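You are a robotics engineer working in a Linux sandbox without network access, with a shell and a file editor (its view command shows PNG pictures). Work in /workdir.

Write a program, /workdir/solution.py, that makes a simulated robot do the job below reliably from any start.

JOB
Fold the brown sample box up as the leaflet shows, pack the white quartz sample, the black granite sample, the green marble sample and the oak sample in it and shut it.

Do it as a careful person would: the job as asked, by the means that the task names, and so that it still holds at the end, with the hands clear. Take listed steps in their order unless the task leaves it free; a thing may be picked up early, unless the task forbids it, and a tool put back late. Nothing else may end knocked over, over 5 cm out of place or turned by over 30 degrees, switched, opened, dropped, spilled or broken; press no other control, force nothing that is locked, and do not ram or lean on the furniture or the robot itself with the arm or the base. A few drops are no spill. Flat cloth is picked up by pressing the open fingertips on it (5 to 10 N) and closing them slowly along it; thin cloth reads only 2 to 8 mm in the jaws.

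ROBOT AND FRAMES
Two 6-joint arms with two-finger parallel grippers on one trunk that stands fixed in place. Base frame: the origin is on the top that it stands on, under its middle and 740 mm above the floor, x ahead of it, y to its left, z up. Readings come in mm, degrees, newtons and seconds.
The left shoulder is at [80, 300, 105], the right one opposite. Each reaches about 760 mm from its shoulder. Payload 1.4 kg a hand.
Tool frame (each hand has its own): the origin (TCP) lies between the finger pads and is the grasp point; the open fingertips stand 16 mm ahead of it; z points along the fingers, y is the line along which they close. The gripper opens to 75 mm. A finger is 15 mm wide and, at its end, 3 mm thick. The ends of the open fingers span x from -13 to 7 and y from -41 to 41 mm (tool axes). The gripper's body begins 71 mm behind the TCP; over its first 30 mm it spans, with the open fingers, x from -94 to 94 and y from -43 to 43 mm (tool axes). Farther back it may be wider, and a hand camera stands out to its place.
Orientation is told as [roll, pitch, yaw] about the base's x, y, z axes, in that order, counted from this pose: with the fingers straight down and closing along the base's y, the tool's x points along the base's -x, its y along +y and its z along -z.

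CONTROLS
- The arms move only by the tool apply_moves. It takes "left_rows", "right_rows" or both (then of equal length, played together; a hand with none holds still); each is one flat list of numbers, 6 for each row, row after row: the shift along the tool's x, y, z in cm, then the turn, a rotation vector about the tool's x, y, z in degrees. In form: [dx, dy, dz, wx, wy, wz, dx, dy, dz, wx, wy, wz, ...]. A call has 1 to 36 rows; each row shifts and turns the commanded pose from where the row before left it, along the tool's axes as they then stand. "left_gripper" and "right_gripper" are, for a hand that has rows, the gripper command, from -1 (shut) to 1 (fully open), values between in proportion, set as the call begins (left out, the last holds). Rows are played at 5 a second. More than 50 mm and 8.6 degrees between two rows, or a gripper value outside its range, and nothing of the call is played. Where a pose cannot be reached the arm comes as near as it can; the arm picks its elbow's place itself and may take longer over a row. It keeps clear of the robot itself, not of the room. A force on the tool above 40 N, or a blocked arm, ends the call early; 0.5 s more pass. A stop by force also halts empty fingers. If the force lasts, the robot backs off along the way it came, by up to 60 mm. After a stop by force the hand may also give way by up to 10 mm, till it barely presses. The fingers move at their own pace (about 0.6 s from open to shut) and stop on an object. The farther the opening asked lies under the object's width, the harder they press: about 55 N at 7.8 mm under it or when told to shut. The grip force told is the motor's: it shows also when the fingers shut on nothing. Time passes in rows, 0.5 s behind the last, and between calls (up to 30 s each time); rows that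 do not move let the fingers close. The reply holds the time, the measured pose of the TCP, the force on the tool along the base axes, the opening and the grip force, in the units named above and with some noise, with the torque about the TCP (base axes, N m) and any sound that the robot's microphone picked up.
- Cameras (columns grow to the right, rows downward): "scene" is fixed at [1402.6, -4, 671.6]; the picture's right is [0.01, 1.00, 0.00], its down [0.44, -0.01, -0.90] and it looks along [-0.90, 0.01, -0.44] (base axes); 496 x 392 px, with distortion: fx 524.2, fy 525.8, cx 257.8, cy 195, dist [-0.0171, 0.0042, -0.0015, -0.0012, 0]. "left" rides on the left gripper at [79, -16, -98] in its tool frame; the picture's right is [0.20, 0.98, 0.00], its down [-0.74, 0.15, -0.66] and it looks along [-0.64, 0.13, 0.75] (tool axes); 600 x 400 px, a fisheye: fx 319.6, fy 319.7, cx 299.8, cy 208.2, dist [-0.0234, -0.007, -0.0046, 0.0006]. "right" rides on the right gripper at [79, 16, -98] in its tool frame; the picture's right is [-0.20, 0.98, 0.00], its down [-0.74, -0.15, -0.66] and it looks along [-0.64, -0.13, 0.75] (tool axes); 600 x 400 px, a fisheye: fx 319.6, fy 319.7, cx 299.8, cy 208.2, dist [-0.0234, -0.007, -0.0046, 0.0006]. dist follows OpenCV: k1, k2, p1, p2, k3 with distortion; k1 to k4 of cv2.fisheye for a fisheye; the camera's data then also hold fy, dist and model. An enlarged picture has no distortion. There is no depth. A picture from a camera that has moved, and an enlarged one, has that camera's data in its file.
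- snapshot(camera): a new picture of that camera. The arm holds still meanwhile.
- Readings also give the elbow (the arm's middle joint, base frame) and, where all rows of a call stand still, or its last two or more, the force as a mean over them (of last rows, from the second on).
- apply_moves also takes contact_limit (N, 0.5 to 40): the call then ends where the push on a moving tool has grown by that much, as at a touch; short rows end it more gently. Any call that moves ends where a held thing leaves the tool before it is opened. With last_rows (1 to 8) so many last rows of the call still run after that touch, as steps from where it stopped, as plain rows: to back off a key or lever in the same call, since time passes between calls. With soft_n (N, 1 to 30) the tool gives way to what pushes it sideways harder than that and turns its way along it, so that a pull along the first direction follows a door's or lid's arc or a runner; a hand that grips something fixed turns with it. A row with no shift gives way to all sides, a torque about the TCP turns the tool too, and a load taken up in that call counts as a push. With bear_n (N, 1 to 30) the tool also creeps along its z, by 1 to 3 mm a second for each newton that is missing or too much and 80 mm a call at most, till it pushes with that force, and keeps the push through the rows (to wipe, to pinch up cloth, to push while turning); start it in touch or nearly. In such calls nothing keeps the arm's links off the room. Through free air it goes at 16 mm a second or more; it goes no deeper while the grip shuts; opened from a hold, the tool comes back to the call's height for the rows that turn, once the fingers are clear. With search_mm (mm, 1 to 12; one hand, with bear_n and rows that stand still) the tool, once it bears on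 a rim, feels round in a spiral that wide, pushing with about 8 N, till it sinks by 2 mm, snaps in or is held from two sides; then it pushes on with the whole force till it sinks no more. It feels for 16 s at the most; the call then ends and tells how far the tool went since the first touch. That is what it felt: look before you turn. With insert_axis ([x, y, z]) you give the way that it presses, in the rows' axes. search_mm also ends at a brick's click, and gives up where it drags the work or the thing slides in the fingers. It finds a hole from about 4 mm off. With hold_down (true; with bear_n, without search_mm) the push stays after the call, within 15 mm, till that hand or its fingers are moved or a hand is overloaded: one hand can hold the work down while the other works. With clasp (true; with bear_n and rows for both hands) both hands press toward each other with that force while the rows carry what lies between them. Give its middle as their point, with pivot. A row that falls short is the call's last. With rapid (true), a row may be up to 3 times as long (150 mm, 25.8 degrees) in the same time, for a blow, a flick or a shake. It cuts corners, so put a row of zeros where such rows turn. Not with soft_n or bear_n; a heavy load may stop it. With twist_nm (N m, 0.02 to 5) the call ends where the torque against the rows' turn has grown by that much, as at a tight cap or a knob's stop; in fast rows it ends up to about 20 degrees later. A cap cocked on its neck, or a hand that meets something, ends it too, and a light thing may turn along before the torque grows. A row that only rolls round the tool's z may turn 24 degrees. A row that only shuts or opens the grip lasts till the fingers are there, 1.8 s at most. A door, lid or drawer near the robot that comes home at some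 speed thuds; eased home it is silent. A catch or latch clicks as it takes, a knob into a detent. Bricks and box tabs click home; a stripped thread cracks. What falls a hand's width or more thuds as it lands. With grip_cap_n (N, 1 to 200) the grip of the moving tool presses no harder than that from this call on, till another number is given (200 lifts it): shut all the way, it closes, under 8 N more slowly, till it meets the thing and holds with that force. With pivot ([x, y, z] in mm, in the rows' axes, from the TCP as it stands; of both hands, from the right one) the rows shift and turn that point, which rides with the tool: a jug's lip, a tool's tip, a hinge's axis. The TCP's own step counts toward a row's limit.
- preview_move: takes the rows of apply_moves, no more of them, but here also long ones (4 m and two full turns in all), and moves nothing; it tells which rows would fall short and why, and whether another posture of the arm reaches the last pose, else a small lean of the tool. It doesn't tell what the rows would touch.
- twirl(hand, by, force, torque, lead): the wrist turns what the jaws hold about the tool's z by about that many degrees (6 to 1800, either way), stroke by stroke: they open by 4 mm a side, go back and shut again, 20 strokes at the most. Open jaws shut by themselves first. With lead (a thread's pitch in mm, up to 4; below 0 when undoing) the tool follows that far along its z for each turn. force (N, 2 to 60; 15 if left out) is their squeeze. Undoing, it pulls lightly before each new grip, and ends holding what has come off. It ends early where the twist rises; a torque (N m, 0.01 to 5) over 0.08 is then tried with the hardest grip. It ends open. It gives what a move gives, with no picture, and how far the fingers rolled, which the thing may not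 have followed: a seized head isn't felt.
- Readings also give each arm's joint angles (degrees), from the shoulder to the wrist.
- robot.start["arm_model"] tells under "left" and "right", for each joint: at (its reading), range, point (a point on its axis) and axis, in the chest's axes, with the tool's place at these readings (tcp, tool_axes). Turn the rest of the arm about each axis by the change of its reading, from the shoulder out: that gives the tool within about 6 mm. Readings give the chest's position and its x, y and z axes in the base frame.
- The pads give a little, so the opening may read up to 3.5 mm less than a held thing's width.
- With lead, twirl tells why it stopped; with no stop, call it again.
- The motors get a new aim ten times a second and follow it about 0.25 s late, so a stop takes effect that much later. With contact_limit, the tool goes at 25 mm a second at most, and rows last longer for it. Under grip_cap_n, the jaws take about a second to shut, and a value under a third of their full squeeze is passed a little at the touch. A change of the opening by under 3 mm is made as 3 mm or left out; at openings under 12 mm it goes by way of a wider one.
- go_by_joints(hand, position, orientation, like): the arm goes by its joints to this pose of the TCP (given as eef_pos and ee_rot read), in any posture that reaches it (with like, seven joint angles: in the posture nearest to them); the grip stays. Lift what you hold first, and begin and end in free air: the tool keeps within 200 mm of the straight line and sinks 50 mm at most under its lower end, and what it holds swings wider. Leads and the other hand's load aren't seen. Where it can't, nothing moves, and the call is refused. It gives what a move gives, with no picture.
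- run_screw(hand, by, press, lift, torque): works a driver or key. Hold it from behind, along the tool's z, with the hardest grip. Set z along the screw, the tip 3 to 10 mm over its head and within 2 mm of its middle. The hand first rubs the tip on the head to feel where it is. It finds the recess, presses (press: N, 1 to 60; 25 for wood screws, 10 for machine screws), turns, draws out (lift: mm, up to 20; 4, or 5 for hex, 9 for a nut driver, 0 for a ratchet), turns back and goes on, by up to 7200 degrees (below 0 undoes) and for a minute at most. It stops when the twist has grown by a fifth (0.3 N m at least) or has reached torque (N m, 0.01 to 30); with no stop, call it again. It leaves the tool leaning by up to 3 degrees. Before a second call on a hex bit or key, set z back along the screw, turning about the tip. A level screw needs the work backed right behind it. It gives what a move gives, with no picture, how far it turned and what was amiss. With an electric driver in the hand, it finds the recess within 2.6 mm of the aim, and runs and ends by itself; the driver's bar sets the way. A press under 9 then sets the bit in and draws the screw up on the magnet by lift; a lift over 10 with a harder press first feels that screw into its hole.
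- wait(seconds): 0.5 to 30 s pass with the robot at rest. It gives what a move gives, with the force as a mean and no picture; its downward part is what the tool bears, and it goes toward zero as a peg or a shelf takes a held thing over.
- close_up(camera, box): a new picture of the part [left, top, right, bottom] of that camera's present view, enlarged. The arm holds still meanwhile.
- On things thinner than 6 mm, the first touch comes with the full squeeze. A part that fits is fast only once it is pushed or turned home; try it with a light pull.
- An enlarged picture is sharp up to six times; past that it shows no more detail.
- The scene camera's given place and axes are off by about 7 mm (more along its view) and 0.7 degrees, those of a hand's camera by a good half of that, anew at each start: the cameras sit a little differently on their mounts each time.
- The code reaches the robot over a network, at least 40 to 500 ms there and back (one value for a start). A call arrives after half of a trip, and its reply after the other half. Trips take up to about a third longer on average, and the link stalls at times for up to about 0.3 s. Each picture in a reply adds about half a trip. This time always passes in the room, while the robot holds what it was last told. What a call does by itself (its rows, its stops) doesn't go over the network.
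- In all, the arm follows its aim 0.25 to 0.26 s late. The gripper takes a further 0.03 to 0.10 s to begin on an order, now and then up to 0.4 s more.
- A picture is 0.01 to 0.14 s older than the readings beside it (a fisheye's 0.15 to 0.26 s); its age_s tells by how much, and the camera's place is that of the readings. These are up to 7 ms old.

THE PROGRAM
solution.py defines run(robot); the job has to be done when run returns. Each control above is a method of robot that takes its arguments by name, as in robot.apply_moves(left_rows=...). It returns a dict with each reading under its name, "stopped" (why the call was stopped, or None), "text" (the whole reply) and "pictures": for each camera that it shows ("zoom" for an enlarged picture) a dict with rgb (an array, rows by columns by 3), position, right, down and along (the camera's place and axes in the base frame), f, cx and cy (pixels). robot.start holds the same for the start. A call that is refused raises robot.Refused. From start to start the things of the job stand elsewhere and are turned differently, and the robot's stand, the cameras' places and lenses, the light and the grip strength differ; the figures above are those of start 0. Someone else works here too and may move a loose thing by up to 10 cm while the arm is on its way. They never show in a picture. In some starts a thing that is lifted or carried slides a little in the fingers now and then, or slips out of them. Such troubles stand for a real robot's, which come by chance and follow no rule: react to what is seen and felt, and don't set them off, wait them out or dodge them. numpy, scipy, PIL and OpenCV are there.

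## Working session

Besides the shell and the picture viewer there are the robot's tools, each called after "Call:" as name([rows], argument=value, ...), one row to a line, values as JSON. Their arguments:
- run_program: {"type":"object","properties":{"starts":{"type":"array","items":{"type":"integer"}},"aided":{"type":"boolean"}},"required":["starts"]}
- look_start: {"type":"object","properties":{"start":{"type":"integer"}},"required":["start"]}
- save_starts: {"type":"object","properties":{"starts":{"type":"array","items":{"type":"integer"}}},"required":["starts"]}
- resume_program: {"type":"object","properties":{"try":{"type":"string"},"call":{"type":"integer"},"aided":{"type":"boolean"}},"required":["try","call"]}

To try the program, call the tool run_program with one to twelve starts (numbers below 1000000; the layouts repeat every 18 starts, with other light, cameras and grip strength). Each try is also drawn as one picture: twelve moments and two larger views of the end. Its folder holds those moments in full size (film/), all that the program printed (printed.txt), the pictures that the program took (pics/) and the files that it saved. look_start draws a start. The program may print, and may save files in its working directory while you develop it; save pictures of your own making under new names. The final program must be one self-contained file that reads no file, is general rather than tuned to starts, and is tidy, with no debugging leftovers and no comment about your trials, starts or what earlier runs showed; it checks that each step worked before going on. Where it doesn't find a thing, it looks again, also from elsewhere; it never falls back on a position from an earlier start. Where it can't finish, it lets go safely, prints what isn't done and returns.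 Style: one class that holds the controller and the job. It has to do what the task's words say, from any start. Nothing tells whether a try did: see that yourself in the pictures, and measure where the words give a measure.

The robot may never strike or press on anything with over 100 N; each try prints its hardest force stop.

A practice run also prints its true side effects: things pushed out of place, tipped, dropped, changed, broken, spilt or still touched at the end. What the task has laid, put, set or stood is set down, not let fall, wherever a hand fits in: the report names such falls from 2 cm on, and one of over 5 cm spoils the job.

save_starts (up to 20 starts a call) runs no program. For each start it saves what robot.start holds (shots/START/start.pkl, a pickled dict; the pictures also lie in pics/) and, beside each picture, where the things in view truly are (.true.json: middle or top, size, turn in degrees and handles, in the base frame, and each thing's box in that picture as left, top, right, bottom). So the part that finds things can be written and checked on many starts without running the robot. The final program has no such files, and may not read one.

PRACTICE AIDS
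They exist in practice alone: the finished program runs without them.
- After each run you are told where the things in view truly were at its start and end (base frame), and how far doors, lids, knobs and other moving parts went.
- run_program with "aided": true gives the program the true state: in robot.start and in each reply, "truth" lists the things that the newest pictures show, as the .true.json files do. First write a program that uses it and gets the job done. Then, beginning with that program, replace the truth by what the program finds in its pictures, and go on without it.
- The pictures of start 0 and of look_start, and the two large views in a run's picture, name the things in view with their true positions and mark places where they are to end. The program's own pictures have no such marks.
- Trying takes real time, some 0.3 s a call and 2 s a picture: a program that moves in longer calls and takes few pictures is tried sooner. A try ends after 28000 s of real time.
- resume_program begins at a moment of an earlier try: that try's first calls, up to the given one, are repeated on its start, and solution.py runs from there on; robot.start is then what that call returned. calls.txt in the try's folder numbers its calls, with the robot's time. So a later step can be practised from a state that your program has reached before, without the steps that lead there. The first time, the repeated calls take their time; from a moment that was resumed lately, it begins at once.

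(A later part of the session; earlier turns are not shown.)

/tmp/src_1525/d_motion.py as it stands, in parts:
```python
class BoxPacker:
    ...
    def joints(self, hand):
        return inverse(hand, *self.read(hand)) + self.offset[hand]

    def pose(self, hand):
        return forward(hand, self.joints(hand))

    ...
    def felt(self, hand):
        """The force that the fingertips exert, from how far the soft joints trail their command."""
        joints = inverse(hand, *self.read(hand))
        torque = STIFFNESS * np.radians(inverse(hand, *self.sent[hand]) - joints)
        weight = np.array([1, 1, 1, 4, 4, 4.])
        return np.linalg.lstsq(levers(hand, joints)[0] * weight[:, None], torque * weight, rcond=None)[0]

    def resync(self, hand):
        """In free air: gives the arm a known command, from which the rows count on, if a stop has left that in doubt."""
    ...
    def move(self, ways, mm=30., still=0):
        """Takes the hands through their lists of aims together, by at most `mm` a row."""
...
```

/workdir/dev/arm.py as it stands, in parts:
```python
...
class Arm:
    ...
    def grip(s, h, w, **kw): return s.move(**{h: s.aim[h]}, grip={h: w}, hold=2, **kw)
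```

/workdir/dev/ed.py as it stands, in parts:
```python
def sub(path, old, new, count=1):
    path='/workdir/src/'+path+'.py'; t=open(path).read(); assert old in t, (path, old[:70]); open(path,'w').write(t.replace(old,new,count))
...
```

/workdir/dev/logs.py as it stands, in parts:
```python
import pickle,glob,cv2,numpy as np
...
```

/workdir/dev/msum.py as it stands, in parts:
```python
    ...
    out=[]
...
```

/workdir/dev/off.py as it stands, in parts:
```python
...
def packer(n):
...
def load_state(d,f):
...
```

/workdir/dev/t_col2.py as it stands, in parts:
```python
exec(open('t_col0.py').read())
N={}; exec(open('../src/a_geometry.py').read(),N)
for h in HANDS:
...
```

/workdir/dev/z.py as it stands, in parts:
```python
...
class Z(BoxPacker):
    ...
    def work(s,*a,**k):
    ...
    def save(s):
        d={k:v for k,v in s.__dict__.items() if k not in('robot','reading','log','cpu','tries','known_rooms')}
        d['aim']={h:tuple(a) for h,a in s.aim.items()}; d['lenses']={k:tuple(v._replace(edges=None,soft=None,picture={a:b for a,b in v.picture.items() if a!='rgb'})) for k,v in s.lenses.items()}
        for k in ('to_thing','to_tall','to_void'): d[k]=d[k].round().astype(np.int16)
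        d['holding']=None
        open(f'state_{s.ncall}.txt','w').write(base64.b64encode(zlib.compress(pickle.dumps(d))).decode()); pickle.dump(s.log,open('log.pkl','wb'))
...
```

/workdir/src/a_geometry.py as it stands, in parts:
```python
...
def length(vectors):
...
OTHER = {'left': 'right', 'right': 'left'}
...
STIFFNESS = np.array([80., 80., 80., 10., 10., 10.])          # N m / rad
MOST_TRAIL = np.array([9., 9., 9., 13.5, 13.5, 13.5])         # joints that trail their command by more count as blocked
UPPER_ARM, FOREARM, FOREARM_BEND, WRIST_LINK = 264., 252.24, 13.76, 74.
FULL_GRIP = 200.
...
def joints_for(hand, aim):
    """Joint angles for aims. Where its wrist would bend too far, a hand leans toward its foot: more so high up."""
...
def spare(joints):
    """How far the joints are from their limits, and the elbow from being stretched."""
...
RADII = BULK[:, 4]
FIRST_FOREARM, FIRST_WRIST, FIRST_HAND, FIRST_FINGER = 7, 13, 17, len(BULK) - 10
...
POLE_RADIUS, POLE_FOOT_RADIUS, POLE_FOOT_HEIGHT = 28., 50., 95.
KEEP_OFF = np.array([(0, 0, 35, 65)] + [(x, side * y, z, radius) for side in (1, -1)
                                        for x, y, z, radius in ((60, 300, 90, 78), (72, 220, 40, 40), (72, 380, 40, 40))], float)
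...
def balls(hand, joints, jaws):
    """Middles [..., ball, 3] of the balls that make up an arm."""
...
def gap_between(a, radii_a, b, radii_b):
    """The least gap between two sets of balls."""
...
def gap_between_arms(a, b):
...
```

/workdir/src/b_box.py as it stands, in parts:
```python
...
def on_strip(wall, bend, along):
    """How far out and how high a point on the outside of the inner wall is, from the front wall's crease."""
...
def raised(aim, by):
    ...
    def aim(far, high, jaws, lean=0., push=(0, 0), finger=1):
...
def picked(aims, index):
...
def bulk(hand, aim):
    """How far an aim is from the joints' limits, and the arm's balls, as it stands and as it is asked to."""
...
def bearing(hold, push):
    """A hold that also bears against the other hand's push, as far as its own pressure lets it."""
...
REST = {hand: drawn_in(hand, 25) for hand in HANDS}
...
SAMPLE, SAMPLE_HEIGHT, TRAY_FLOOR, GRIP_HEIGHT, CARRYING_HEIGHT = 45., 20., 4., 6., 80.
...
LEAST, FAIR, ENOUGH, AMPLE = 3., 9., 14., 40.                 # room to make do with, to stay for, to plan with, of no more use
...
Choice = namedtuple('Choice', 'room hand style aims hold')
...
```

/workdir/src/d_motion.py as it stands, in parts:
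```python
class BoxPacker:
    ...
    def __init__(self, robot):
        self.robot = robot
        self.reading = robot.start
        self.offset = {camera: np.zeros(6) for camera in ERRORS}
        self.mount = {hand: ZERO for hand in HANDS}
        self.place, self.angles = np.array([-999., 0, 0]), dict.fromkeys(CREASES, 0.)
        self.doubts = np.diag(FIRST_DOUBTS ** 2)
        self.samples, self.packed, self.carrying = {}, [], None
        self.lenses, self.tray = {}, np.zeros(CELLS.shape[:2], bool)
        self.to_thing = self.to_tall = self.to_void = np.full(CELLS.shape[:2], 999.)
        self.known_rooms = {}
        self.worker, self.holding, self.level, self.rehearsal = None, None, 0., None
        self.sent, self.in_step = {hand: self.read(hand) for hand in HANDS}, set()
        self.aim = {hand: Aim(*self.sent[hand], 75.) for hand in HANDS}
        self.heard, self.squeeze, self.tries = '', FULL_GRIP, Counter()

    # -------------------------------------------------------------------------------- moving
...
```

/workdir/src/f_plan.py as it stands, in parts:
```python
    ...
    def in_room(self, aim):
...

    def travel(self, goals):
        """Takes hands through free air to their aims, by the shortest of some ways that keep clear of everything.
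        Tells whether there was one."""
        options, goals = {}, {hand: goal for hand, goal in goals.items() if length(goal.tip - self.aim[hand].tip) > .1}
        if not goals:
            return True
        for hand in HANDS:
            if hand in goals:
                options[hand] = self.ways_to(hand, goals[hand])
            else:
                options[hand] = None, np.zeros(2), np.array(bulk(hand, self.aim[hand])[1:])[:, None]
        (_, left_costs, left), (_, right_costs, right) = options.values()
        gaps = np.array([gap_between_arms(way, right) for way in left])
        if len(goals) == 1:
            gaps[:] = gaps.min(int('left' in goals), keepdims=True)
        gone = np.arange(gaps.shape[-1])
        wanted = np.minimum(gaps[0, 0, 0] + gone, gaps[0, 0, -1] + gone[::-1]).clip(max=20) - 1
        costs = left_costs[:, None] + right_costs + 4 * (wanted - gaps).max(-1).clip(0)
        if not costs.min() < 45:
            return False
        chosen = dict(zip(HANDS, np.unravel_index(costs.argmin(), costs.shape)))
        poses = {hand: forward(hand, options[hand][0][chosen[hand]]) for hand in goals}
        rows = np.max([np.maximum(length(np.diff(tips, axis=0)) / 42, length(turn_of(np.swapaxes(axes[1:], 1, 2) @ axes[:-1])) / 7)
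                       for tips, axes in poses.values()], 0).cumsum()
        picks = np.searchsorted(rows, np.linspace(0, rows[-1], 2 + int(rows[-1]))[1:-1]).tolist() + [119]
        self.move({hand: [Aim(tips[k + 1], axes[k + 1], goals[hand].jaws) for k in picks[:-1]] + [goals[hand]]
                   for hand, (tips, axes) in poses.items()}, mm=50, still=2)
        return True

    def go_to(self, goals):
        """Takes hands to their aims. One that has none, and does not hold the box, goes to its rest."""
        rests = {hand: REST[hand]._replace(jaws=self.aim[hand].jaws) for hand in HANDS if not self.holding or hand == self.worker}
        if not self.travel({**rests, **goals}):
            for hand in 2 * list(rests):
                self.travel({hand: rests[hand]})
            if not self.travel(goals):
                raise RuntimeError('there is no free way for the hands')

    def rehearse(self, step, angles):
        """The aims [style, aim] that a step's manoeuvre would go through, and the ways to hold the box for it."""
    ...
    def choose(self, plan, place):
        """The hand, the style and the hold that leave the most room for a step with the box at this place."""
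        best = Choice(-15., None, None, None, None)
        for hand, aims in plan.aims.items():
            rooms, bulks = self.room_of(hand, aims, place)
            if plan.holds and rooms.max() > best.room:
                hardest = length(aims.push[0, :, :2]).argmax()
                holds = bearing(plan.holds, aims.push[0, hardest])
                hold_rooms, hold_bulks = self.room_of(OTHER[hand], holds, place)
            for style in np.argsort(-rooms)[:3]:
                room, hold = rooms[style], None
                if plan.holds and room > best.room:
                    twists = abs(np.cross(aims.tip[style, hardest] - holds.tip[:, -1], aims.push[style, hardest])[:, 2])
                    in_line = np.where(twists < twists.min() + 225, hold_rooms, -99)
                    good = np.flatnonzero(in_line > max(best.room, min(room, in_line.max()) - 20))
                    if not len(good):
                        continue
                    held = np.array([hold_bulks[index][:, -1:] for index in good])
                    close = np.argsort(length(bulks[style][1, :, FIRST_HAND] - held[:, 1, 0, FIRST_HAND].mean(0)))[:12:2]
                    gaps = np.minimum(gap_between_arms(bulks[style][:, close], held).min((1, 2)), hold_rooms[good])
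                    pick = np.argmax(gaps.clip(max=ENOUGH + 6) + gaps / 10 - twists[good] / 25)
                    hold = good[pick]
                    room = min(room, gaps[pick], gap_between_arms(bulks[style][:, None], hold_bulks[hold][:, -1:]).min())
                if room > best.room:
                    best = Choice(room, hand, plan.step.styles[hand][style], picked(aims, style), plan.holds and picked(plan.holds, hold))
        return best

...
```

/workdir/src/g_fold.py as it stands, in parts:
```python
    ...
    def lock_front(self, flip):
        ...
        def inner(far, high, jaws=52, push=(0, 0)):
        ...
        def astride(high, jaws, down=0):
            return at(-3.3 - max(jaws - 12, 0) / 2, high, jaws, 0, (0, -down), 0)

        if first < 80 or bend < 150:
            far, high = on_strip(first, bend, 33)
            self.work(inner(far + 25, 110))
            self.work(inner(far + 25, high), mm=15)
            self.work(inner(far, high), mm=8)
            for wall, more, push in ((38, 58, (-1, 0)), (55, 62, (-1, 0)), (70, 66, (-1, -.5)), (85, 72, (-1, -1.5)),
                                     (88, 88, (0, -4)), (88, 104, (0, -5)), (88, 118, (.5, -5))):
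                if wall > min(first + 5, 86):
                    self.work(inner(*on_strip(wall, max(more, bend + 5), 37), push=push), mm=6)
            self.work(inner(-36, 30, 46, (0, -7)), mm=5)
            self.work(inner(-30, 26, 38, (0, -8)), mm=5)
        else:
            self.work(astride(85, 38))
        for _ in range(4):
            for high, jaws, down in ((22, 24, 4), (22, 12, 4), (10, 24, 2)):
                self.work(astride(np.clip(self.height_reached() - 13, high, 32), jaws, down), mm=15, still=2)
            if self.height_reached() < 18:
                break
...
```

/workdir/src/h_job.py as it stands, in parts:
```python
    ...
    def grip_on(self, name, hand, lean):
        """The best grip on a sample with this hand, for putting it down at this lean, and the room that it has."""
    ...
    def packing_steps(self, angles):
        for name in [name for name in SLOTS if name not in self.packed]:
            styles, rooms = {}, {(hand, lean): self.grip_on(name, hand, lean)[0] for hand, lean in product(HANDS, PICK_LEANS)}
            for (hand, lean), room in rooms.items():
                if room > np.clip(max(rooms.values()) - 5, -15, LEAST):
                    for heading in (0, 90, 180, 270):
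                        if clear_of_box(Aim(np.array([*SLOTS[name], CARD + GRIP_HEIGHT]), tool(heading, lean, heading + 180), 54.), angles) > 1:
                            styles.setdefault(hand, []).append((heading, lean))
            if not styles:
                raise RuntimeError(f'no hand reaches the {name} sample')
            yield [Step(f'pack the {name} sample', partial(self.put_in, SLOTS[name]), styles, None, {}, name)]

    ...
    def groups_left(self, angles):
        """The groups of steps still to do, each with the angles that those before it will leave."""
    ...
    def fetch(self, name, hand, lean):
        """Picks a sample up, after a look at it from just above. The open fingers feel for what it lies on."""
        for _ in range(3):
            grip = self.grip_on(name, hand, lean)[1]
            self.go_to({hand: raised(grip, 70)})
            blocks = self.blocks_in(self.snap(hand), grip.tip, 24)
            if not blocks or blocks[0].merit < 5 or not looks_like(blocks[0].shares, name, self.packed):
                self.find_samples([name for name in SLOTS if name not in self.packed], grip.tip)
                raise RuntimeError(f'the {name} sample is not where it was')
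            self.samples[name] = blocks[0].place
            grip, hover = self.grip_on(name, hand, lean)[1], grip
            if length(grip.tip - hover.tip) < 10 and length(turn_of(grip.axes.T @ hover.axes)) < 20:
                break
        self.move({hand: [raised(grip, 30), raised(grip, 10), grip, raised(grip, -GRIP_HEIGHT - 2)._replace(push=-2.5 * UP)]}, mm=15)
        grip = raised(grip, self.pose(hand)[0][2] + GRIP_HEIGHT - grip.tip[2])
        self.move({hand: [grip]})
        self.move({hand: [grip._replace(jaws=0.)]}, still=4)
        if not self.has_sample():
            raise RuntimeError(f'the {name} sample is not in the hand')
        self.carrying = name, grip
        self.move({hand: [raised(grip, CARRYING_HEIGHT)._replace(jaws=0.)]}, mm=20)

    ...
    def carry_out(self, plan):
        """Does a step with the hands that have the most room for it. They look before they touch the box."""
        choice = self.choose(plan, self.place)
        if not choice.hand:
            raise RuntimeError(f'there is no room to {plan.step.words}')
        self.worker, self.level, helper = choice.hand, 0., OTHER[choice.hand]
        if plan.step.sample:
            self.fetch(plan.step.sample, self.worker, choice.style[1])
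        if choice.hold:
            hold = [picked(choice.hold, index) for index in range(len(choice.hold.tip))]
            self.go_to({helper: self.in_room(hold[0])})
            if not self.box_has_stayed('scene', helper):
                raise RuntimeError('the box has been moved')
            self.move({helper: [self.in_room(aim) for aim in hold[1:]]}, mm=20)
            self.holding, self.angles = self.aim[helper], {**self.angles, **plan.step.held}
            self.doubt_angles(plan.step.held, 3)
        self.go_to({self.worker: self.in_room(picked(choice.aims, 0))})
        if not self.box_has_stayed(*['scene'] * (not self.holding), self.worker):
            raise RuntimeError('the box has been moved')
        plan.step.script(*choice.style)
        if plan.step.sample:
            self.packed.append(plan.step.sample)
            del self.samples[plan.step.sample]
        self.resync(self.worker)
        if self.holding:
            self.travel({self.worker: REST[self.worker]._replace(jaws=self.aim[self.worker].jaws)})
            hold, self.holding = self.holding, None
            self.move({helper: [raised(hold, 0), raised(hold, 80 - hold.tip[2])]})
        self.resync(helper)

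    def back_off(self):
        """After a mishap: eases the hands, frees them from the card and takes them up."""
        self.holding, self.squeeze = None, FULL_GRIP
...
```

```bash
cd /workdir; grep -h -A4 "BLOCK" runs/1[01]*_start*/log.txt runs/09*_start*/log.txt 2>/dev/null | grep "BLOCK\|  row" | cut -c1-190 | tail -50; sed -n 95,127p src/b_box.py; sed -n 143,298p src/b_box.py
```

```text
[159 429s] BLOCK before [-77.6  15.5 110.8  47.    1.7  34.1] err [ 0.2  3.1  2.8  0.4 -1.9 -0.4] after [-0.1 -0.3 -0.1 -0.3  0.4 -0. ] force [0.2, 1.1, 0.7] of 16
[159 429s]   row 13 [ 0.3  3.4  3.   0.6 -2.2 -0.4] 41
[159 429s]   row 14 [ 0.3  3.4  3.   0.6 -2.2 -0.4] 41
[159 429s]   row 15 [ 0.3  3.4  3.   0.6 -2.2 -0.4] 41
[159 429s]   row 16 [ 0.3  3.4  3.   0.6 -2.2 -0.4] 41
[228 622s] BLOCK before [-55.8  28.3  79.9  38.1  -1.5  45. ] err [ 0.2  0.4  0.  -0.  -0.2 -0. ] after [  0.1   5.5  12.4 -18.4   0.3   0.5] force [-0.4, 0.5, 1.0] of 10
[228 622s]   row 8 [ 0.1  2.6  2.5  4.6 -1.3 -1.2] 60
[228 622s]   row 9 [ 0.1  3.6  3.2  7.  -1.6 -1.6] 84
[228 622s]   row 10 [ 0.1  4.7  3.9  9.5 -2.  -1.9] 107
[252 674s] BLOCK before [-55.9  33.4  93.6  20.1  -1.2  45. ] err [ 0.1  4.6  3.4  8.7 -1.9 -1.5] after [-0.  -0.3  0.  -1.7  0.2  0.1] force [-1.0, 0.6, 0.0] of 1
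[252 674s]   row 1 [ 0.1  5.   3.4 10.3 -2.1 -1.5] 108
[98 194s] BLOCK before [ 13.  -20.2 145.   55.8  -0.5  76.3] err [  0.1  -1.   -3.  -15.2   2.5   3. ] after [ 0.5  1.5 -1.6  4.7 -1.2 -0.3] force [0.7, 1.1, 0.6] of 1
[98 194s]   row 1 [  0.   -1.1  -3.  -18.7   3.6   3.7] 108
[33 98s] BLOCK before [ -69.7   14.7  102.5   25.8   13.6 -107.9] err [-0.2  0.1  0.4 -0.1  0.3 -0.3] after [ -0.2   8.4  11.6 -22.    0.   -0.7] force [0.1, 0.6, 0.5] of 11
[33 98s]   row 9 [-0.   3.2  2.3 10.6  0.1  1.6] 91
[33 98s]   row 10 [-0.   4.2  3.1 13.5  0.1  2. ] 117
[33 98s]   row 11 [-0.   5.2  3.8 16.4  0.1  2.5] 143
[16 22s] BLOCK before [ 53.   15.2 134.  -13.7   3.5  94. ] err [ 0.2  5.7  3.8 15.8 -4.  -2.4] after [ 0.2 -0.5 -0.5 -2.9  0.6  0.5] force [-0.4, -1.3, 2.8] of 1
[16 22s]   row 1 [ 0.1  6.5  4.5 19.8 -4.8 -3.1] 170
[38 106s] BLOCK before [-77.3  31.1  51.9  87.7  -1.2  83.1] err [0. 0. 0. 0. 0. 0.] after [-0.  -0.2  0.2 -0.2  0.  -0. ] force [0.9, 0.3, -0.1] of 17
[38 106s]   row 1 [ 2.4 -1.5  4.1 -4.3 -1.8 -4.4] 14
[38 106s]   row 2 [ 4.9 -0.3  3.5 -4.8 -3.7 -8.9] 28
[41 110s] BLOCK before [-77.3  31.   52.2  87.5  -1.2  83.1] err [0. 0. 0. 0. 0. 0.] after [0. 0. 0. 0. 0. 0.] force [-0.6, -0.8, 0.0] of 22
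[41 110s]   row 1 [ 1.7 -2.8  6.  -5.8 -0.8 -5.3] 11
[41 110s]   row 2 [  3.3  -3.2   7.8  -8.2  -1.6 -10.7] 22
[47 118s] BLOCK before [-77.3  31.   52.2  87.5  -1.2  83.1] err [0. 0. 0. 0. 0. 0.] after [-0.   0.1 -0.1  0.   0.  -0.1] force [0.7, -0.5, -0.5] of 17
[47 118s]   row 1 [ 2.5 -1.3  3.8 -4.  -1.8 -4.3] 14
[47 118s]   row 2 [ 4.9 -0.2  3.3 -4.5 -3.7 -8.8] 28
[50 122s] BLOCK before [-77.3  31.   52.1  87.6  -1.2  83. ] err [0. 0. 0. 0. 0. 0.] after [-0.   0.  -0.1  0.   0.  -0. ] force [0.5, -0.7, -0.5] of 16
[50 122s]   row 1 [ 2.8 -1.3  4.  -4.1 -2.7 -4.3] 15
[50 122s]   row 2 [ 5.5  0.   3.5 -4.6 -5.5 -8.5] 29
    return origin, np.array([0, c, s]), np.array([0, -s, c])


def gap_to_box(middles, radii, angles, names=PANELS):
    """The least gap between balls, given in the box's frame, and these panels."""
    places, gaps = folded(angles), []
    for name in names:
        axes, shift = places[name]
        outline = np.array(PANELS[name].outline)
        flat = (middles - shift) @ axes
        beyond = flat - np.clip(flat, [*outline.min(0), 0], [*outline.max(0), CARD])
        gaps.append((length(beyond) - radii).min(-1))
    return np.min(gaps, 0)


# A pose of the fingertips, with the force and the torque (N m) that they exert and the opening of the jaws.
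Aim = namedtuple('Aim', 'tip axes jaws push twist', defaults=[0., ZERO, ZERO])


def raised(aim, by):
    return Aim(aim.tip + by * UP, aim.axes, aim.jaws)


def drawn_back(aim, by):
    return Aim(aim.tip - by * aim.axes[:, 2], aim.axes, aim.jaws)


def by_finger(point, axes, jaws, finger, push=ZERO):
    """The aim that puts the pad of one finger (1 or -1 along the tool's y) on a point."""
    lever = axes[:, 1] * finger * jaws / 2
    return Aim(point - lever, axes, jaws, push, np.cross(lever, push) / 1000)



def on_wall(wall, way, lean, jaws=0., tilt=0.):
    """The grip on the wall that lies toward the azimuth `wall`, with the box tipped back by `tilt`."""
    turn, hinge, along = turn_by(-tilt * EX), HALF * EY, wall + 90 * way
    tip = toward(wall) * (HALF + jaws / 4 if wall != FRONT else HALF - CARD) + 15 * toward(along) + 22 * UP
    return Aim(hinge + turn @ (tip - hinge), turn @ tool(along + 180, lean, along), jaws)


def behind_lid(heading, back, lid, far=105., off=2., push=ZERO):
    """The aim of a finger on the lid's outside."""
    origin, along, inward = on_lid(back, lid)
    return Aim(origin + far * along - off * inward, tool(heading, np.interp(back + lid, [100, 160], [36, 25]), 90), 0., push)


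def stacked(aims):
    return Aim(*(np.array(field, float) for field in zip(*aims)))


def picked(aims, index):
    return Aim(*(field[index] for field in aims))


def carried(aim, axes, origin):
    """Aims that are given in a frame, told in the frame outside."""
    def turned(vectors):
        return dot(axes, vectors[..., None, :])

    return Aim(turned(aim.tip) + origin, axes @ aim.axes, aim.jaws, turned(aim.push), turned(aim.twist))


def frame_of(place):
    """Axes and origin of a thing that stands at (x, y, yaw), or of a stack of them."""
    place = np.asarray(place, float)
    x = toward(place[..., 2])
    return np.stack([x, toward(place[..., 2] + 90), UP + 0 * x], -1), place * [1, 1, 0]


def shift_to(place, start):
    shift = np.asarray(place) - start
    shift[..., 2] = wrap(shift[..., 2])
    return shift


def apart(places, place):
    """How far the box's walls have to go between places."""
    return length(shift_to(places, place) * [1, 1, 2.])


def bulk(hand, aim):
    """How far an aim is from the joints' limits, and the arm's balls, as it stands and as it is asked to."""
    joints = joints_for(hand, aim)
    asked = bent(hand, np.nan_to_num(joints), aim.push, aim.twist)
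    strain = 4 * (MOST_TRAIL - abs(np.nan_to_num(asked - joints))).min(-1)
    return np.min([spare(joints), spare(asked), strain], 0), balls(hand, joints, aim.jaws), balls(hand, asked, aim.jaws)


def clear_of_box(aims, angles, names=PANELS):
    """The least gap between the box and either hand at these aims, leaving out the very fingertips."""
    kept = BULK[FIRST_HAND:, 3] != -6
    return np.min([gap_to_box(hand_balls(hand, aims.tip, aims.axes, aims.jaws)[..., kept, :], RADII[FIRST_HAND:][kept], angles, names)
                   for hand in HANDS], 0)


def presses(points, force, *states, high=2.):
    """Ways [way, aim] for a hand to hold the card down at one of these points, clear of the box in all these states."""
    aims = [Aim(np.array([*point, high]), tool(heading, lean, to), 0., -force * UP) for point in points
            for heading in range(0, 360, 45) for lean in (12, 26, 38) for to in range(0, 360, 45)]
    ways = stacked([stacked([raised(aim, 92 - high * .9), raised(aim, 8), raised(aim, -2), aim]) for aim in aims])
    return picked(ways, np.min([clear_of_box(picked(ways, np.s_[:, -1]), angles) for angles in states], 0) > 4)


def lid_way(heading, angles, last):
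    """The aims of a finger that gets behind the lid, raises the back wall by it and bends the lid over to this angle."""
    back, lid = angles['back wall'], min(angles['lid'], last - 10)
    approach = ((185, 5), (160, 22), (135, 14)) if back + lid < 40 else ((135, 45), (130, 28), (125, 14))
    return ([behind_lid(heading, back, lid, far, off) for far, off in approach]
            + [behind_lid(heading, back + t * (90 - back), lid, 130 - 12 * t, 10 - 8 * t) for t in np.linspace(.2, 1, 5)]
            + [behind_lid(heading, 90, angle, push=-UP * angle / 70) for angle in np.linspace(lid, last, 7)[1:]])


def lid_lifts(angles):
    """Ways [way, aim] to hold the lid ajar."""
    return stacked([stacked(lid_way(heading, angles, AJAR['lid'])) for heading in (0, 180)])


def bearing(hold, push):
    """A hold that also bears against the other hand's push, as far as its own pressure lets it."""
    return hold._replace(push=hold.push + push * [1, 1, 0] * hold.push[..., 2:] / 20)


def drawn_in(hand, outward):
    """A hand held high and near its foot, swung outward by this angle."""
    azimuth = SIDE[hand] * outward
    return Aim(FOOT[hand] * [1, 1, 0] + 235 * toward(azimuth) + 235 * UP, tool(azimuth, 24, azimuth + 180), 75.)


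REST = {hand: drawn_in(hand, 25) for hand in HANDS}

# ------------------------------------------------------------------------------------ the samples

SAMPLE, SAMPLE_HEIGHT, TRAY_FLOOR, GRIP_HEIGHT, CARRYING_HEIGHT = 45., 20., 4., 6., 80.
SLOTS = {'white quartz': (-30, 32), 'black granite': (30, 32), 'green marble': (-30, -26), 'oak': (30, -26)}
PICK_LEANS = (-12, 0, 12, 24)

# ------------------------------------------------------------------------------------ the table

LEAST, FAIR, ENOUGH, AMPLE = 3., 9., 14., 40.                 # room to make do with, to stay for, to plan with, of no more use
BERTH = 28.                                                   # what the sliding box should keep between itself and other things
REGRIP = 10.                                                  # what a new grip on the box costs, in strides of PLACES
CELL = 10.
CELLS = np.stack(np.meshgrid(np.arange(-300, 901, CELL), np.arange(-800, 801, CELL), 0., indexing='ij'), -1)[:, :, 0]
LOW_THINGS, TALL_THINGS = 30., 280.                           # how high they are taken to be
MOUNTS = np.array([(0, 0, POLE_FOOT_RADIUS)] + [(60, side * y, radius) for side in (1, -1) for y, radius in ((225, 45), (300, 56), (375, 45))])
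PLACES = np.stack(np.meshgrid(np.arange(140, 501, 20.), np.arange(-300, 301, 20.), np.arange(-180, 180, 10.), indexing='ij'), -1)


def distances_to(cells):
    """For each cell of the table's map, how far it is from the marked cells; below zero within them."""
    if not cells.any():
        return np.full(cells.shape, 999.)
    return CELL * (ndimage.distance_transform_edt(~cells) - ndimage.distance_transform_edt(cells) + cells - .5)


def largest_patch(cells):
    """The largest group of marked cells, with its gaps and bays filled."""
    labels, patch = ndimage.label(ndimage.binary_closing(cells, np.ones((3, 3)), 2))[0], np.zeros(cells.shape, np.uint8)
    if labels.any():
        corners = np.argwhere(labels.T == 1 + np.bincount(labels.ravel())[1:].argmax())
        cv2.fillConvexPoly(patch, cv2.convexHull(corners.astype(np.int32)), 1)
    return patch > 0


def looked_up(field, points):
    index = ((points[..., :2] - CELLS[0, 0, :2]) / CELL + .5).astype(int)
    return field[index[..., 0].clip(0, field.shape[0] - 1), index[..., 1].clip(0, field.shape[1] - 1)]


# A step of the job: the manoeuvre, its styles for each hand, the ways to hold the box for it (from the box's angles),
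# the angles that it should leave, each with the least that will do, or None where that is not measured,
# the sample that it needs, and the angles that the hold brings about.
Step = namedtuple('Step', 'words script styles holds result sample held', defaults=[None, {}])
MOST_TRIES = 5
Plan = namedtuple('Plan', 'step angles aims holds')
Choice = namedtuple('Choice', 'room hand style aims hold')


def is_done(step, angles):
    return all(angles[name] >= least for name, (_, least) in step.result.items() if least is not None)


def either_hand(*choices):
    return dict.fromkeys(HANDS, list(product(*choices)))


def after(angles, step):
    return {**angles, **{name: angle for name, (angle, _) in step.result.items()}}
```

```bash
cd /workdir; cat > /tmp/c4.py <<'E'
import sys; sys.path.insert(0,'/workdir/dev')
from off import *
out=[]
for run in sys.argv[1:]:
  n=int(run.split('start')[1]); line=[]
  for f in sorted(glob.glob(f'/workdir/runs/{run}/state_*.txt'),key=lambda f:int(re.findall(r'\d+',f)[-1])):
    d=packer(n)
    try: load_state(d,f)
    except Exception: continue
    d.tries=Counter(); d.known_rooms={}
    g=next(d.groups_left(d.angles),[None])[0]
    if not g or g[0].sample: continue
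    plan=max((d.rehearse(s,d.angles) for s in g),key=lambda p:d.choose(p,d.place).room); c=d.choose(plan,d.place)
    if c.room<9: continue
    def sag(h,a):
        _,s,k=bulk(h,d.in_room(a)); return length(s-k)[...,FIRST_FINGER].max()
    w=sag(c.hand,c.aims); hh=0
    if c.hold: hh=sag(OTHER[c.hand],bearing(picked(c.hold,-1),c.aims.push[length(c.aims.push[:,:2]).argmax()]))
    line.append(f"{''.join(x[0] for x in plan.step.words.split() if x!='the')}:{w:.0f}/{hh:.0f}")
  print(run,*line,flush=True)
E
(OMP_NUM_THREADS=1 python3 /tmp/c4.py 110_start99 110_start94 110_start105 110_start96 > /tmp/o1 &  OMP_NUM_THREADS=1 python3 /tmp/c4.py 110_start101 110_start104 110_start106 110_start107 > /tmp/o2; wait); cat /tmp/o1 /tmp/o2;  awk -F'[][ ]' '$2>=301 && $2<=359' runs/110_start99/log.txt | cut -c1-190 | grep -v "measure"
```

```text
110_start99 frsu:71/58 flfei:12/73 flbei:10/67 frfei:11/72 cwt:43/67 ffwu:17/78 lfw:37/94 lfw:34/90 fbwu:0/0 fbwu:0/0 blw:4/38 bf:3/29 slw:27/43 srw:19/29
110_start94 flsu:64/35 flsu:65/38 frsu:41/24 flfei:11/76 frfei:11/64 cwt:47/74 ffwu:19/85 lfw:23/98 brw:1/32 blw:1/32 bf:4/32 srw:22/60 slw:20/49 slw:20/49 slw:20/49 slw:20/49 slw:20/49
110_start105 frsu:46/18 flsu:50/29 flsu:67/62 flfei:12/63 flbei:11/70 ffwu:17/47 lfw:25/65 lfw:25/64 blw:2/80 brw:1/81 srw:19/39 sl:14/5
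110_start96 flsu:49/62 flsu:49/53 frfei:11/49 cwt:70/48 ffwu:26/51 fbwu:0/0 brw:2/53 bf:4/53 srw:14/84 srw:14/84 sl:24/3
110_start101 frsu:41/26 frsu:41/26 flsu:63/56 flfei:12/50 flbei:9/41 frbei:10/27 cwt:64/87 ffwu:28/59 fbwu:0/0 brw:2/33 bf:4/21 slw:19/28 srw:25/25 flu:5/20
110_start104 frsu:71/73 flsu:66/101 flfei:12/68 flbei:11/44 cwt:54/24 ffwu:30/27 lfw:35/32 fbwu:0/0 brw:3/12 bf:3/12 srw:23/43 slw:27/40 flu:4/22
110_start106 frsu:43/26 flsu:67/26 flfei:12/65 frfei:11/30 cwt:58/19 ffwu:31/23 lfw:39/27 slw:34/38 srw:26/40 flu:3/23
110_start107 flsu:58/77 flfei:12/72 flbei:11/83 frfei:11/92 cwt:45/71 ffwu:17/84 fbwu:0/0 blw:4/22 bf:3/33 slw:28/43 srw:19/29 sl:19/3
[301 774s] track at 353,-128,30 err 3,-10,-2 s0.55/292 r0.54/279
[301 774s] inspect at 353,-128,30 err 3,-10,-2 s0.55/292 r0.54/278
[301 774s] STEP fold the back wall up 1 cpu 162
[301 774s] goal 300,120,-180 24 2s
[301 774s] DO move the box 300,120,-180 right (0, 1, 0) room 31 
[304 786s] track at 353,-128,30 err 3,-11,-2 s0.55/292 r0.54/226
[305 789s]    84,16,74 e-0,1,2 F0,-0,-1 op32  | | box 2,11,2
[306 791s]    85,15,26 e0,-0,4 F0,0,-2 op32  | | box 2,11,2
[307 792s]    75,15,23 e-1,-0,1 F0,0,-0 op2 g56  | | box 1,10,2
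[309 801s]    -3,276,26 e0,-1,4 F-0,-0,-1 op2 g57  | | box 65,264,154
[310 802s]    -9,279,23 e0,-2,1 F-0,0,-0 op32  | | box 65,264,154
[311 804s]    -11,281,73 e-1,-0,1 F0,0,-0 op32  | | box 65,264,154
[314 808s] track at 289,125,-178 err 11,-11,-2 s0.51/261 r0.54/319
[314 808s] inspect at 289,125,-178 err 11,-11,-2 s0.52/260 r0.54/315
[314 808s] DO fold the back wall up  right (1, 50) room 13 
[317 814s] track at 289,125,-178 err 12,-10,-2 s0.54/265 r0.61/130
[318 817s]    17,-73,74 e2,1,2 F-1,-0,-1 op36  | | box 12,-10,2
[319 818s] ["right hand out of reach, approached as far as the arm can: row 3 (row 3: the arm would meet the robot's body; short by 13.0 mm and 0.0 degrees)"]
[325 826s] track at 289,125,-178 err 11,-10,-2 s0.52/257 r0.55/308
[325 826s] inspect at 289,125,-178 err 12,-10,-2 s0.52/256 r0.55/308 BW -0/-0
[325 826s] STEP fold the back wall up 1 cpu 177
[325 826s] DO fold the back wall up  right (1, 50) room 14 
[328 831s] track at 289,125,-178 err 12,-9,-2 s0.55/267 r0.63/131
[329 834s]    16,-73,73 e1,1,1 F-0,-0,-0 op36  | | box 12,-9,2
[330 836s]    16,-73,22 e1,0,-0 F-0,0,-0 op36  | | box 12,-9,2
[331 838s]    16,-73,20 e1,1,-2 F0,0,0 op9 g58  | | box 12,-8,2
[332 844s]    14,96,154 e-1,-2,7 F2,3,-1 op9 g57  | BW=87 | box 7,72,2
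[334 857s]    12,-73,30 e-3,0,9 F-0,-1,-2 op9 g57  | BW=38 | box 6,-7,1
[335 858s]    13,-73,27 e-2,0,5 F-0,-1,-1 op36  | | box 5,-7,2
[336 859s] ["right hand out of reach, approached as far as the arm can: row 1 (row 1: the arm would meet the robot's body; short by 22.0 mm and 0.0 degrees)"]
[338 861s] ["right hand out of reach, approached as far as the arm can: row 1 (row 1: the arm would meet the robot's body; short by 10.0 mm and 0.0 degrees)"]
[344 867s] track at 295,122,-178 err 19,108,-3 s0.22/279 r0.14/264 s0.27/161 BW 8/35
[347 879s] track at 295,122,-178 err 11,-16,-2 s0.26/220 r0.18/162 l0.07/169 s0.28/129 BW -9/35
[350 890s] track at 295,122,-178 err 10,-17,-1 s0.31/199 r0.18/225 l0.11/248 l0.12/262 s0.34/125 BW 24/35
[350 890s] inspect at 295,122,-178 err 10,-17,-1 s0.32/228 r0.29/305 l0.27/252 l0.26/276 BW 24/35
[350 890s] STEP fold the back wall up 1 cpu 203
[350 890s] DO fold the back wall up  right (1, 50) room 10 
[354 905s] track at 286,131,-175 err 12,-5,-1 s0.22/274 r0.18/185 s0.29/139 BW 24/36
[359 919s] track at 286,131,-175 err 12,-6,-1 s0.46/177 r0.57/274
[359 919s] inspect at 286,131,-175 err 12,-7,-1 s0.45/167 r0.57/274 BW 35/36
[359 919s] STEP bend the left wing 2 cpu 213
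[359 919s] DO bend the left wing  right (0,) room 34 hold 0,-5,2 z-62,0,-79 up-44,-44
```

```bash
cd /workdir; cat > /tmp/c5.py <<'E'
import sys; sys.path.insert(0,'/workdir/dev')
from off import *
d=packer(99); load_state(d,'/workdir/runs/110_start99/state_325.txt'); d.tries=Counter(); d.known_rooms={}
g=next(d.groups_left(d.angles))[0]
plan=d.rehearse(g[0],d.angles); c=d.choose(plan,d.place); print(c.room,c.hand,c.style,d.place,d.offset)
A=d.in_room(c.aims); r,s,k=bulk(c.hand,A); other=balls('left',joints_for('left',REST['left']),75.)
for i in (0,1,2,5,8,11,len(r)-1):
    m=s[i]; pole=(length(m[2:,:2])-POLE_RADIUS-RADII[2:]); 
    ko=length(m[FIRST_WRIST:,None]-KEEP_OFF[:,:3])-RADII[FIRST_WRIST:,None]-KEEP_OFF[:,3]
    ko2=length(m[2:,None]-KEEP_OFF[:,:3])-RADII[2:,None]-KEEP_OFF[:,3]
    print(i,A.tip[i],joints_for(c.hand,picked(A,i)),'pole',pole.min().round(),pole.argmin()+2,m[pole.argmin()+2],'keep',ko.min().round(),np.unravel_index(ko.argmin(),ko.shape),ko2.min().round(),'arms',gap_between_arms(m,other).round(), 'own', gap_between(m[FIRST_HAND:], RADII[FIRST_HAND:] + 4, m[2:FIRST_FOREARM], RADII[2:FIRST_FOREARM]).round())
E
OMP_NUM_THREADS=1 python3 /tmp/c5.py; grep -h "short by" runs/10[0-9]_*/log.txt runs/11*/log.txt | cut -c1-200 | sed 's/out of reach, approached as far as the arm can//' | head -40;  grep -l "short by" runs/10[0-9]_*/log.txt runs/11*/log.txt;  awk -F'[][ ]' '$2>=64 && $2<=89' runs/110_start104/log.txt | cut -c1-190 | grep -v "measure"
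```

```text
13.747718387882344 right (1, 50) [ 300.5  115.2 -180.1] {'left': array([-2.6,  0.3, -0.3, -4.9,  0.3,  2.1]), 'right': array([-2. ,  0.6, -0.4,  1.7, -0.8, -1.2]), 'scene': array([-45.3,  13.2,  -5.4,   0.6,  -0. ,  -1.6])}
0 [285.7 188.8  72. ] [ 77.1  53.6  43.2  68.4 -48.3  70.5] pole 61.0 8 [125.  -17.2 314.6] keep 27.0 (np.int64(12), np.int64(2)) -35.0 arms 49.0 own 206.0
1 [285.7 188.8  22. ] [ 77.1  53.3  55.2  56.7 -48.3  70.5] pole 62.0 7 [118.5 -45.6 315.7] keep 15.0 (np.int64(12), np.int64(2)) -35.0 arms 52.0 own 222.0
2 [285.7 188.8  22. ] [ 77.1  53.3  55.2  56.7 -48.3  70.5] pole 62.0 7 [118.5 -45.6 315.7] keep 15.0 (np.int64(12), np.int64(2)) -35.0 arms 52.0 own 222.0
5 [285.6 157.7  91.1] [ 73.7  19.9 102.3  14.7 -40.3  71.6] pole 77.0 11 [140.1 -26.  313.4] keep 55.0 (np.int64(12), np.int64(2)) -38.0 arms 106.0 own 265.0
8 [285.5  94.7 137.9] [ 67.2  -3.6 138.1 -22.8 -29.5  77.2] pole 99.0 13 [145.2 -97.1 239.5] keep 127.0 (np.int64(12), np.int64(0)) -43.0 arms 163.0 own 226.0
11 [285.3  16.8 147. ] [ 56.5  -2.7 167.9 -75.3 -16.6  90. ] pole 97.0 25 [143.7   5.4 163. ] keep 14.0 (np.int64(0), np.int64(4)) -43.0 arms 246.0 own 143.0
19 [285.7 188.8  72. ] [ 77.1  53.6  43.2  68.4 -48.3  70.5] pole 61.0 8 [125.  -17.2 314.6] keep 27.0 (np.int64(12), np.int64(2)) -35.0 arms 49.0 own 206.0
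[79 129s] ['right hand : row 5 (row 5: the arm would meet the other arm; short by 6.0 mm and 1.0 degrees)']
[57 152s] ['right hand : row 18 (row 18: the arm would meet the other arm; short by 36.0 mm and 6.0 degrees)']
[49 121s] ['left hand : row 1 (row 1: the arm would meet the other arm; short by 28.0 mm and 3.0 degrees)']
[54 128s] ['left hand : row 4 (row 4: the arm would meet the other arm; short by 12.0 mm and 0.0 degrees)']
[55 129s] ['left hand : row 1 (row 1: the arm would meet the other arm; short by 44.0 mm and 4.0 degrees)']
[411 1059s] ['right hand : row 1 (row 1: the arm would meet the other arm; short by 41.0 mm and 7.0 degrees)']
[413 1061s] ['right hand : row 1 (row 1: the arm would meet the other arm; short by 12.0 mm and 0.0 degrees)']
[57 140s] ['right hand : row 18 (row 18: the arm would meet the other arm; short by 28.0 mm and 5.0 degrees)']
[71 167s] ['right hand : row 18 (row 18: the arm would meet the other arm; short by 37.0 mm and 6.0 degrees)']
[80 188s] ['right hand : row 10 (row 10: the arm would meet the other arm; short by 4.0 mm and 1.0 degrees)']
[57 140s] ["right hand : row 1 (row 1: the arm would meet the robot's body; short by 3.0 mm and 0.0 degrees)"]
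[161 432s] ['right hand : row 5 (row 5: the arm would meet the other arm; short by 5.0 mm and 0.0 degrees)']
[80 197s] ['right hand : row 10 (row 10: the arm would meet the other arm; short by 4.0 mm and 1.0 degrees)']
[319 818s] ["right hand : row 3 (row 3: the arm would meet the robot's body; short by 13.0 mm and 0.0 degrees)"]
[336 859s] ["right hand : row 1 (row 1: the arm would meet the robot's body; short by 22.0 mm and 0.0 degrees)"]
[338 861s] ["right hand : row 1 (row 1: the arm would meet the robot's body; short by 10.0 mm and 0.0 degrees)"]
runs/101_start4/log.txt
runs/103_start10/log.txt
runs/104_start8/log.txt
runs/106_start75/log.txt
runs/107_start100/log.txt
runs/107_start104/log.txt
runs/107_start97/log.txt
runs/107_start99/log.txt
runs/110_start104/log.txt
runs/110_start99/log.txt
[64 160s] track at 332,-166,29 err 3,5,1 s0.63/309 r0.50/245
[64 160s] inspect at 332,-166,29 err 3,5,1 s0.63/309 r0.50/245
[64 160s] DO fold the left side up  right (-1, 45) room 9 hold 25,40,2 z-44,-44,-79 up-44,-44
[67 167s] track at 332,-166,29 err 3,6,1 s0.62/310 l0.34/178
[70 177s] track at 332,-166,29 err 3,5,1 r0.43/122
[71 179s]    -137,45,66 e-0,-0,1 F0,-0,-1 op0 g42 H0,-1,-12 | | box -6,-3,-1
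[72 180s]    -136,45,1 e1,0,6 F-0,-1,-6 op0 g42 H0,-1,-11 | | box -6,-3,-1
[73 182s]    -123,46,1 e2,1,0 F7,-0,-2 op0 g42 H-3,-1,-11 | | box -6,-3,-1
[74 185s]    -60,53,36 e58,8,10 F0,0,1 op0 g42 H-4,-0,-11 | | box -6,-3,-1
[75 186s]    -135,43,33 e1,-2,0 F-0,0,0 op0 g43 H0,-1,-12 | | box -6,-3,-1
[76 188s]    -135,44,1 e1,-1,5 F-0,-1,-5 op0 g43 H0,-1,-12 | | box -6,-3,-1
[77 190s]    -123,46,1 e2,1,1 F7,-0,-3 op0 g43 H-3,-0,-11 | | box -6,-3,-1
[78 192s]    -115,45,25 e2,0,-0 F8,-0,1 op0 g42 H-4,-0,-11 | LS=31 | box -6,-3,-1
[79 194s]    -107,45,36 e-3,0,1 F7,-1,-1 op0 g42 H-3,-0,-11 | LS=48 | box -6,-3,-1
[80 197s] ['right hand out of reach, approached as far as the arm can: row 10 (row 10: the arm would meet the other arm; short by 4.0 mm and 1.0 degrees)']
[89 210s] track at 341,-144,31 err 3,2,1 s0.42/296 r0.37/292 LS -2/34
[89 210s] inspect at 341,-144,31 err 3,3,1 s0.55/291 r0.50/286 LS 35/34
[89 210s] STEP fold the left side up 1 cpu 52
[89 210s] DO fold the left side up  right (1, 0) room 15 hold 25,0,2 z-0,-62,-79 up-44,-44
```

```bash
cd /workdir; cp -r src /tmp/src_1710; cat dev/e44.py; cat > /tmp/ed1.py <<'E'
import sys; sys.path.insert(0,'/workdir/dev')
from ed import *
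sub('b_box','''    strain = 4 * (MOST_TRAIL - abs(np.nan_to_num(asked - joints))).min(-1)
    return np.min([spare(joints), spare(asked), strain], 0), balls(hand, joints, aim.jaws), balls(hand, asked, aim.jaws)
''','''    standing, sent = balls(hand, joints, aim.jaws), balls(hand, asked, aim.jaws)
    strain = 4 * (MOST_TRAIL - abs(np.nan_to_num(asked - joints))).min(-1)
    lag = np.nan_to_num(joints[..., 2] * 0 + length(sent - standing)[..., FIRST_FINGER])
    return np.min([spare(joints), spare(asked), strain, (MOST_LAG - lag) / 3], 0), standing, sent
'''.replace("np.nan_to_num(joints[..., 2] * 0 + length(sent - standing)[..., FIRST_FINGER])","length(sent - standing)[..., FIRST_FINGER]"))
sub('a_geometry','''MOST_TRAIL = np.array([9., 9., 9., 13.5, 13.5, 13.5])         # joints that trail their command by more count as blocked
''','''MOST_TRAIL = np.array([9., 9., 9., 13.5, 13.5, 13.5])         # joints that trail their command by more count as blocked,
MOST_LAG = 96.                                                # and so do fingertips that lie farther from it
''')
sub('f_plan','''    def travel(self, goals):''','''    def travel(self, goals, berth=20):''')
sub('f_plan','''.clip(max=20) - 1''','''.clip(max=berth) - 1''')
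sub('f_plan','''            if not self.travel(goals):
''','''            if not self.travel(goals) and not self.travel(goals, berth=4):
''')
sub('f_plan','''        """The hand, the style and the hold that leave the most room for a step with the box at this place."""''',
'''        """The hand, the style and the hold that leave the most room for a step with the box at this place.
        A style that has failed counts as having less."""''')
sub('f_plan','''                if room > best.room:
                    best = Choice(''','''                setbacks = self.setbacks[plan.step.words, hand, plan.step.styles[hand][style]]
                if (room := max(room - 9 * setbacks, min(room, LEAST + 1))) > best.room:
                    best = Choice(''')
sub('d_motion','''        self.heard, self.squeeze, self.tries = '', FULL_GRIP, Counter()
''','''        self.heard, self.squeeze, self.tries, self.setbacks = '', FULL_GRIP, Counter(), Counter()
''')
sub('h_job','''        self.worker, self.level, helper = choice.hand, 0., OTHER[choice.hand]
''','''        self.worker, self.level, helper = choice.hand, 0., OTHER[choice.hand]
        self.setbacks[plan.step.words, choice.hand, choice.style] += 1
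''')
sub('h_job','''        self.resync(helper)

''','''        self.resync(helper)
        del self.setbacks[plan.step.words, choice.hand, choice.style]

''')
sub('h_job','''np.clip(max(rooms.values()) - 5, -15, LEAST)''','''np.clip(max(rooms.values()) - 5, -15, ENOUGH)''')
sub('h_job','''            grip, hover = self.grip_on(name, hand, lean)[1], grip
''','''            (room, grip), hover = self.grip_on(name, hand, lean), grip
            if room < -15:
                raise RuntimeError(f'the {hand} hand does not reach the {name} sample')
''')
sub('h_job','''        grip = raised(grip, self.pose(hand)[0][2] + GRIP_HEIGHT - grip.tip[2])
        self.move({hand: [grip]})
        self.move({hand: [grip._replace(jaws=0.)]}, still=4)
''','''        felt = raised(grip, self.pose(hand)[0][2] + GRIP_HEIGHT - grip.tip[2])
        self.move({hand: [felt]})
        self.move({hand: [felt._replace(jaws=0.)]}, still=4)
''')
sub('g_fold','''            for wall, more, push in ((38, 58, (-1, 0)), (55, 62, (-1, 0)), (70, 66, (-1, -.5)), (85, 72, (-1, -1.5)),
                                     (88, 88, (0, -4)), (88, 104, (0, -5)), (88, 118, (.5, -5))):
                if wall > min(first + 5, 86):
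                    self.work(inner(*on_strip(wall, max(more, bend + 5), 37), push=push), mm=6)
''','''            for wall, more, along, push in ((38, 58, 34, (-1, 0)), (55, 62, 33, (-1, 0)), (70, 66, 31, (-1, -.5)), (85, 72, 31, (-1.5, -1.5)),
                                            (88, 88, 33, (-.5, -4)), (88, 104, 36, (0, -5)), (88, 118, 37, (.5, -5))):
                if wall > min(first + 5, 86):
                    self.work(inner(*on_strip(wall, max(more, bend + 5), along), push=push), mm=6)
''')
E
python3 /tmp/ed1.py; sed -i "s/d\['holding'\]=None/d['holding']=None; d['carrying']=None/" dev/z.py; sed -n 1,82p src/b_box.py | grep -n "FRONT_END\|INNER_CREASE\|TOP_CREASE" | head; cat dev/mockall.sh; cat dev/mk.sh
```

```text
TRIES=4; MOVES=9; OVERRIDE=False
7:EAR_CREASE, TOP_CREASE, INNER_CREASE = 73.2, -124.5, -131.2
9:FRONT_END, TAB_END, FLAP_END = -175.5, -178.7, 307.
23:        'front wall': Panel('floor', (0, -HALF), -EY, mirrored([(75.5, TOP_CREASE), (75.5, -HALF)])),
24:        'wall top': Panel('front wall', (0, TOP_CREASE), -EY, mirrored([(72.5, INNER_CREASE), (72.5, TOP_CREASE)])),
25:        'inner wall': Panel('wall top', (0, INNER_CREASE), -EY, mirrored([
26:            (26, FRONT_END), (26, TAB_END), (58, TAB_END), (58, FRONT_END), (71.7, FRONT_END), (71.7, INNER_CREASE)])),
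#!/bin/bash
# mockall.sh layouts...
cd /workdir/dev; cat ../src/[a-x]_*.py z.py e44.py zm.py > /tmp/solm.py; mkdir -p /tmp/mk
printf '%s\n' "$@" | OMP_NUM_THREADS=1 SOL=/tmp/solm.py xargs -P2 -I{} sh -c 'timeout 1500 python3 mock.py run {} > /tmp/mk/{}.txt 2>&1'
#!/bin/bash
cd /workdir/dev; cat ../src/[a-x]_*.py "$@" > ../solution.py; python3 -m py_compile ../solution.py
```

```bash
cd /workdir; dev/mockall.sh 13 8; python3 dev/msum.py 13 8 | cut -c1-900
```

```text
13 GFalse/-99 G140,40,-3/8 [140,40,-3]l24 frsul13 G220,-60,60/13 [160,-20,30]l16 [220,-60,60]l11 flsur25 flfeir17 G300,-100,50/12 G200,-80,20/12 G300,-180,90/12 [200,-80,20]r35 frfeir16 G300,-100,50/11 G300,-180,90/11 [300,-100,50]r35 flbeir17 G280,-180,90/18 [280,-180,90]r19 frbeil20 cwtr23 ffwur21 lfwr14 G480,-300,40/13 [480,-300,40]r20 fbwur23 blwl25 G260,-120,30/13 [260,-120,30]r19 brwl21 bfl25 G400,-140,90/22 G400,-180,90/21 [400,-140,90]r40 srwl38 slwr12 pwqsr40 pbgsr24 pgmsr40 posr40 G260,-140,30/14 [260,-140,30]r40 flul17 slr16 END cpu 201
8 G260,-140,28/7 G260,-160,28/-0 [260,-140,28]r40 flsur19 G300,-160,60/14 [300,-160,60]r40 frsul18 flfeir18 G320,-140,40/13 G220,-140,10/12 G240,-220,20/12 [320,-140,40]r40 flbeir19 G220,-220,10/18 G240,-220,10/18 [240,-220,10]r35 frbeir18 frfeir14 cwtr33 ffwur20 G340,-140,50/14 [340,-140,50]r21 lfwr18 fbwur14 brwl34 G200,120,-170/25 [200,120,-170]r29 blwr39 bfr19 slwr30 srwr16 pwqsr40 pbgsl40 pgmsr40 posl38 flur17 G200,0,-170/12 [200,0,-170]l38 sll20 END cpu 175
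```

```bash
cd /workdir; dev/mk.sh z.py e44.py; wc -l solution.py
```

```text
2114 solution.py
```

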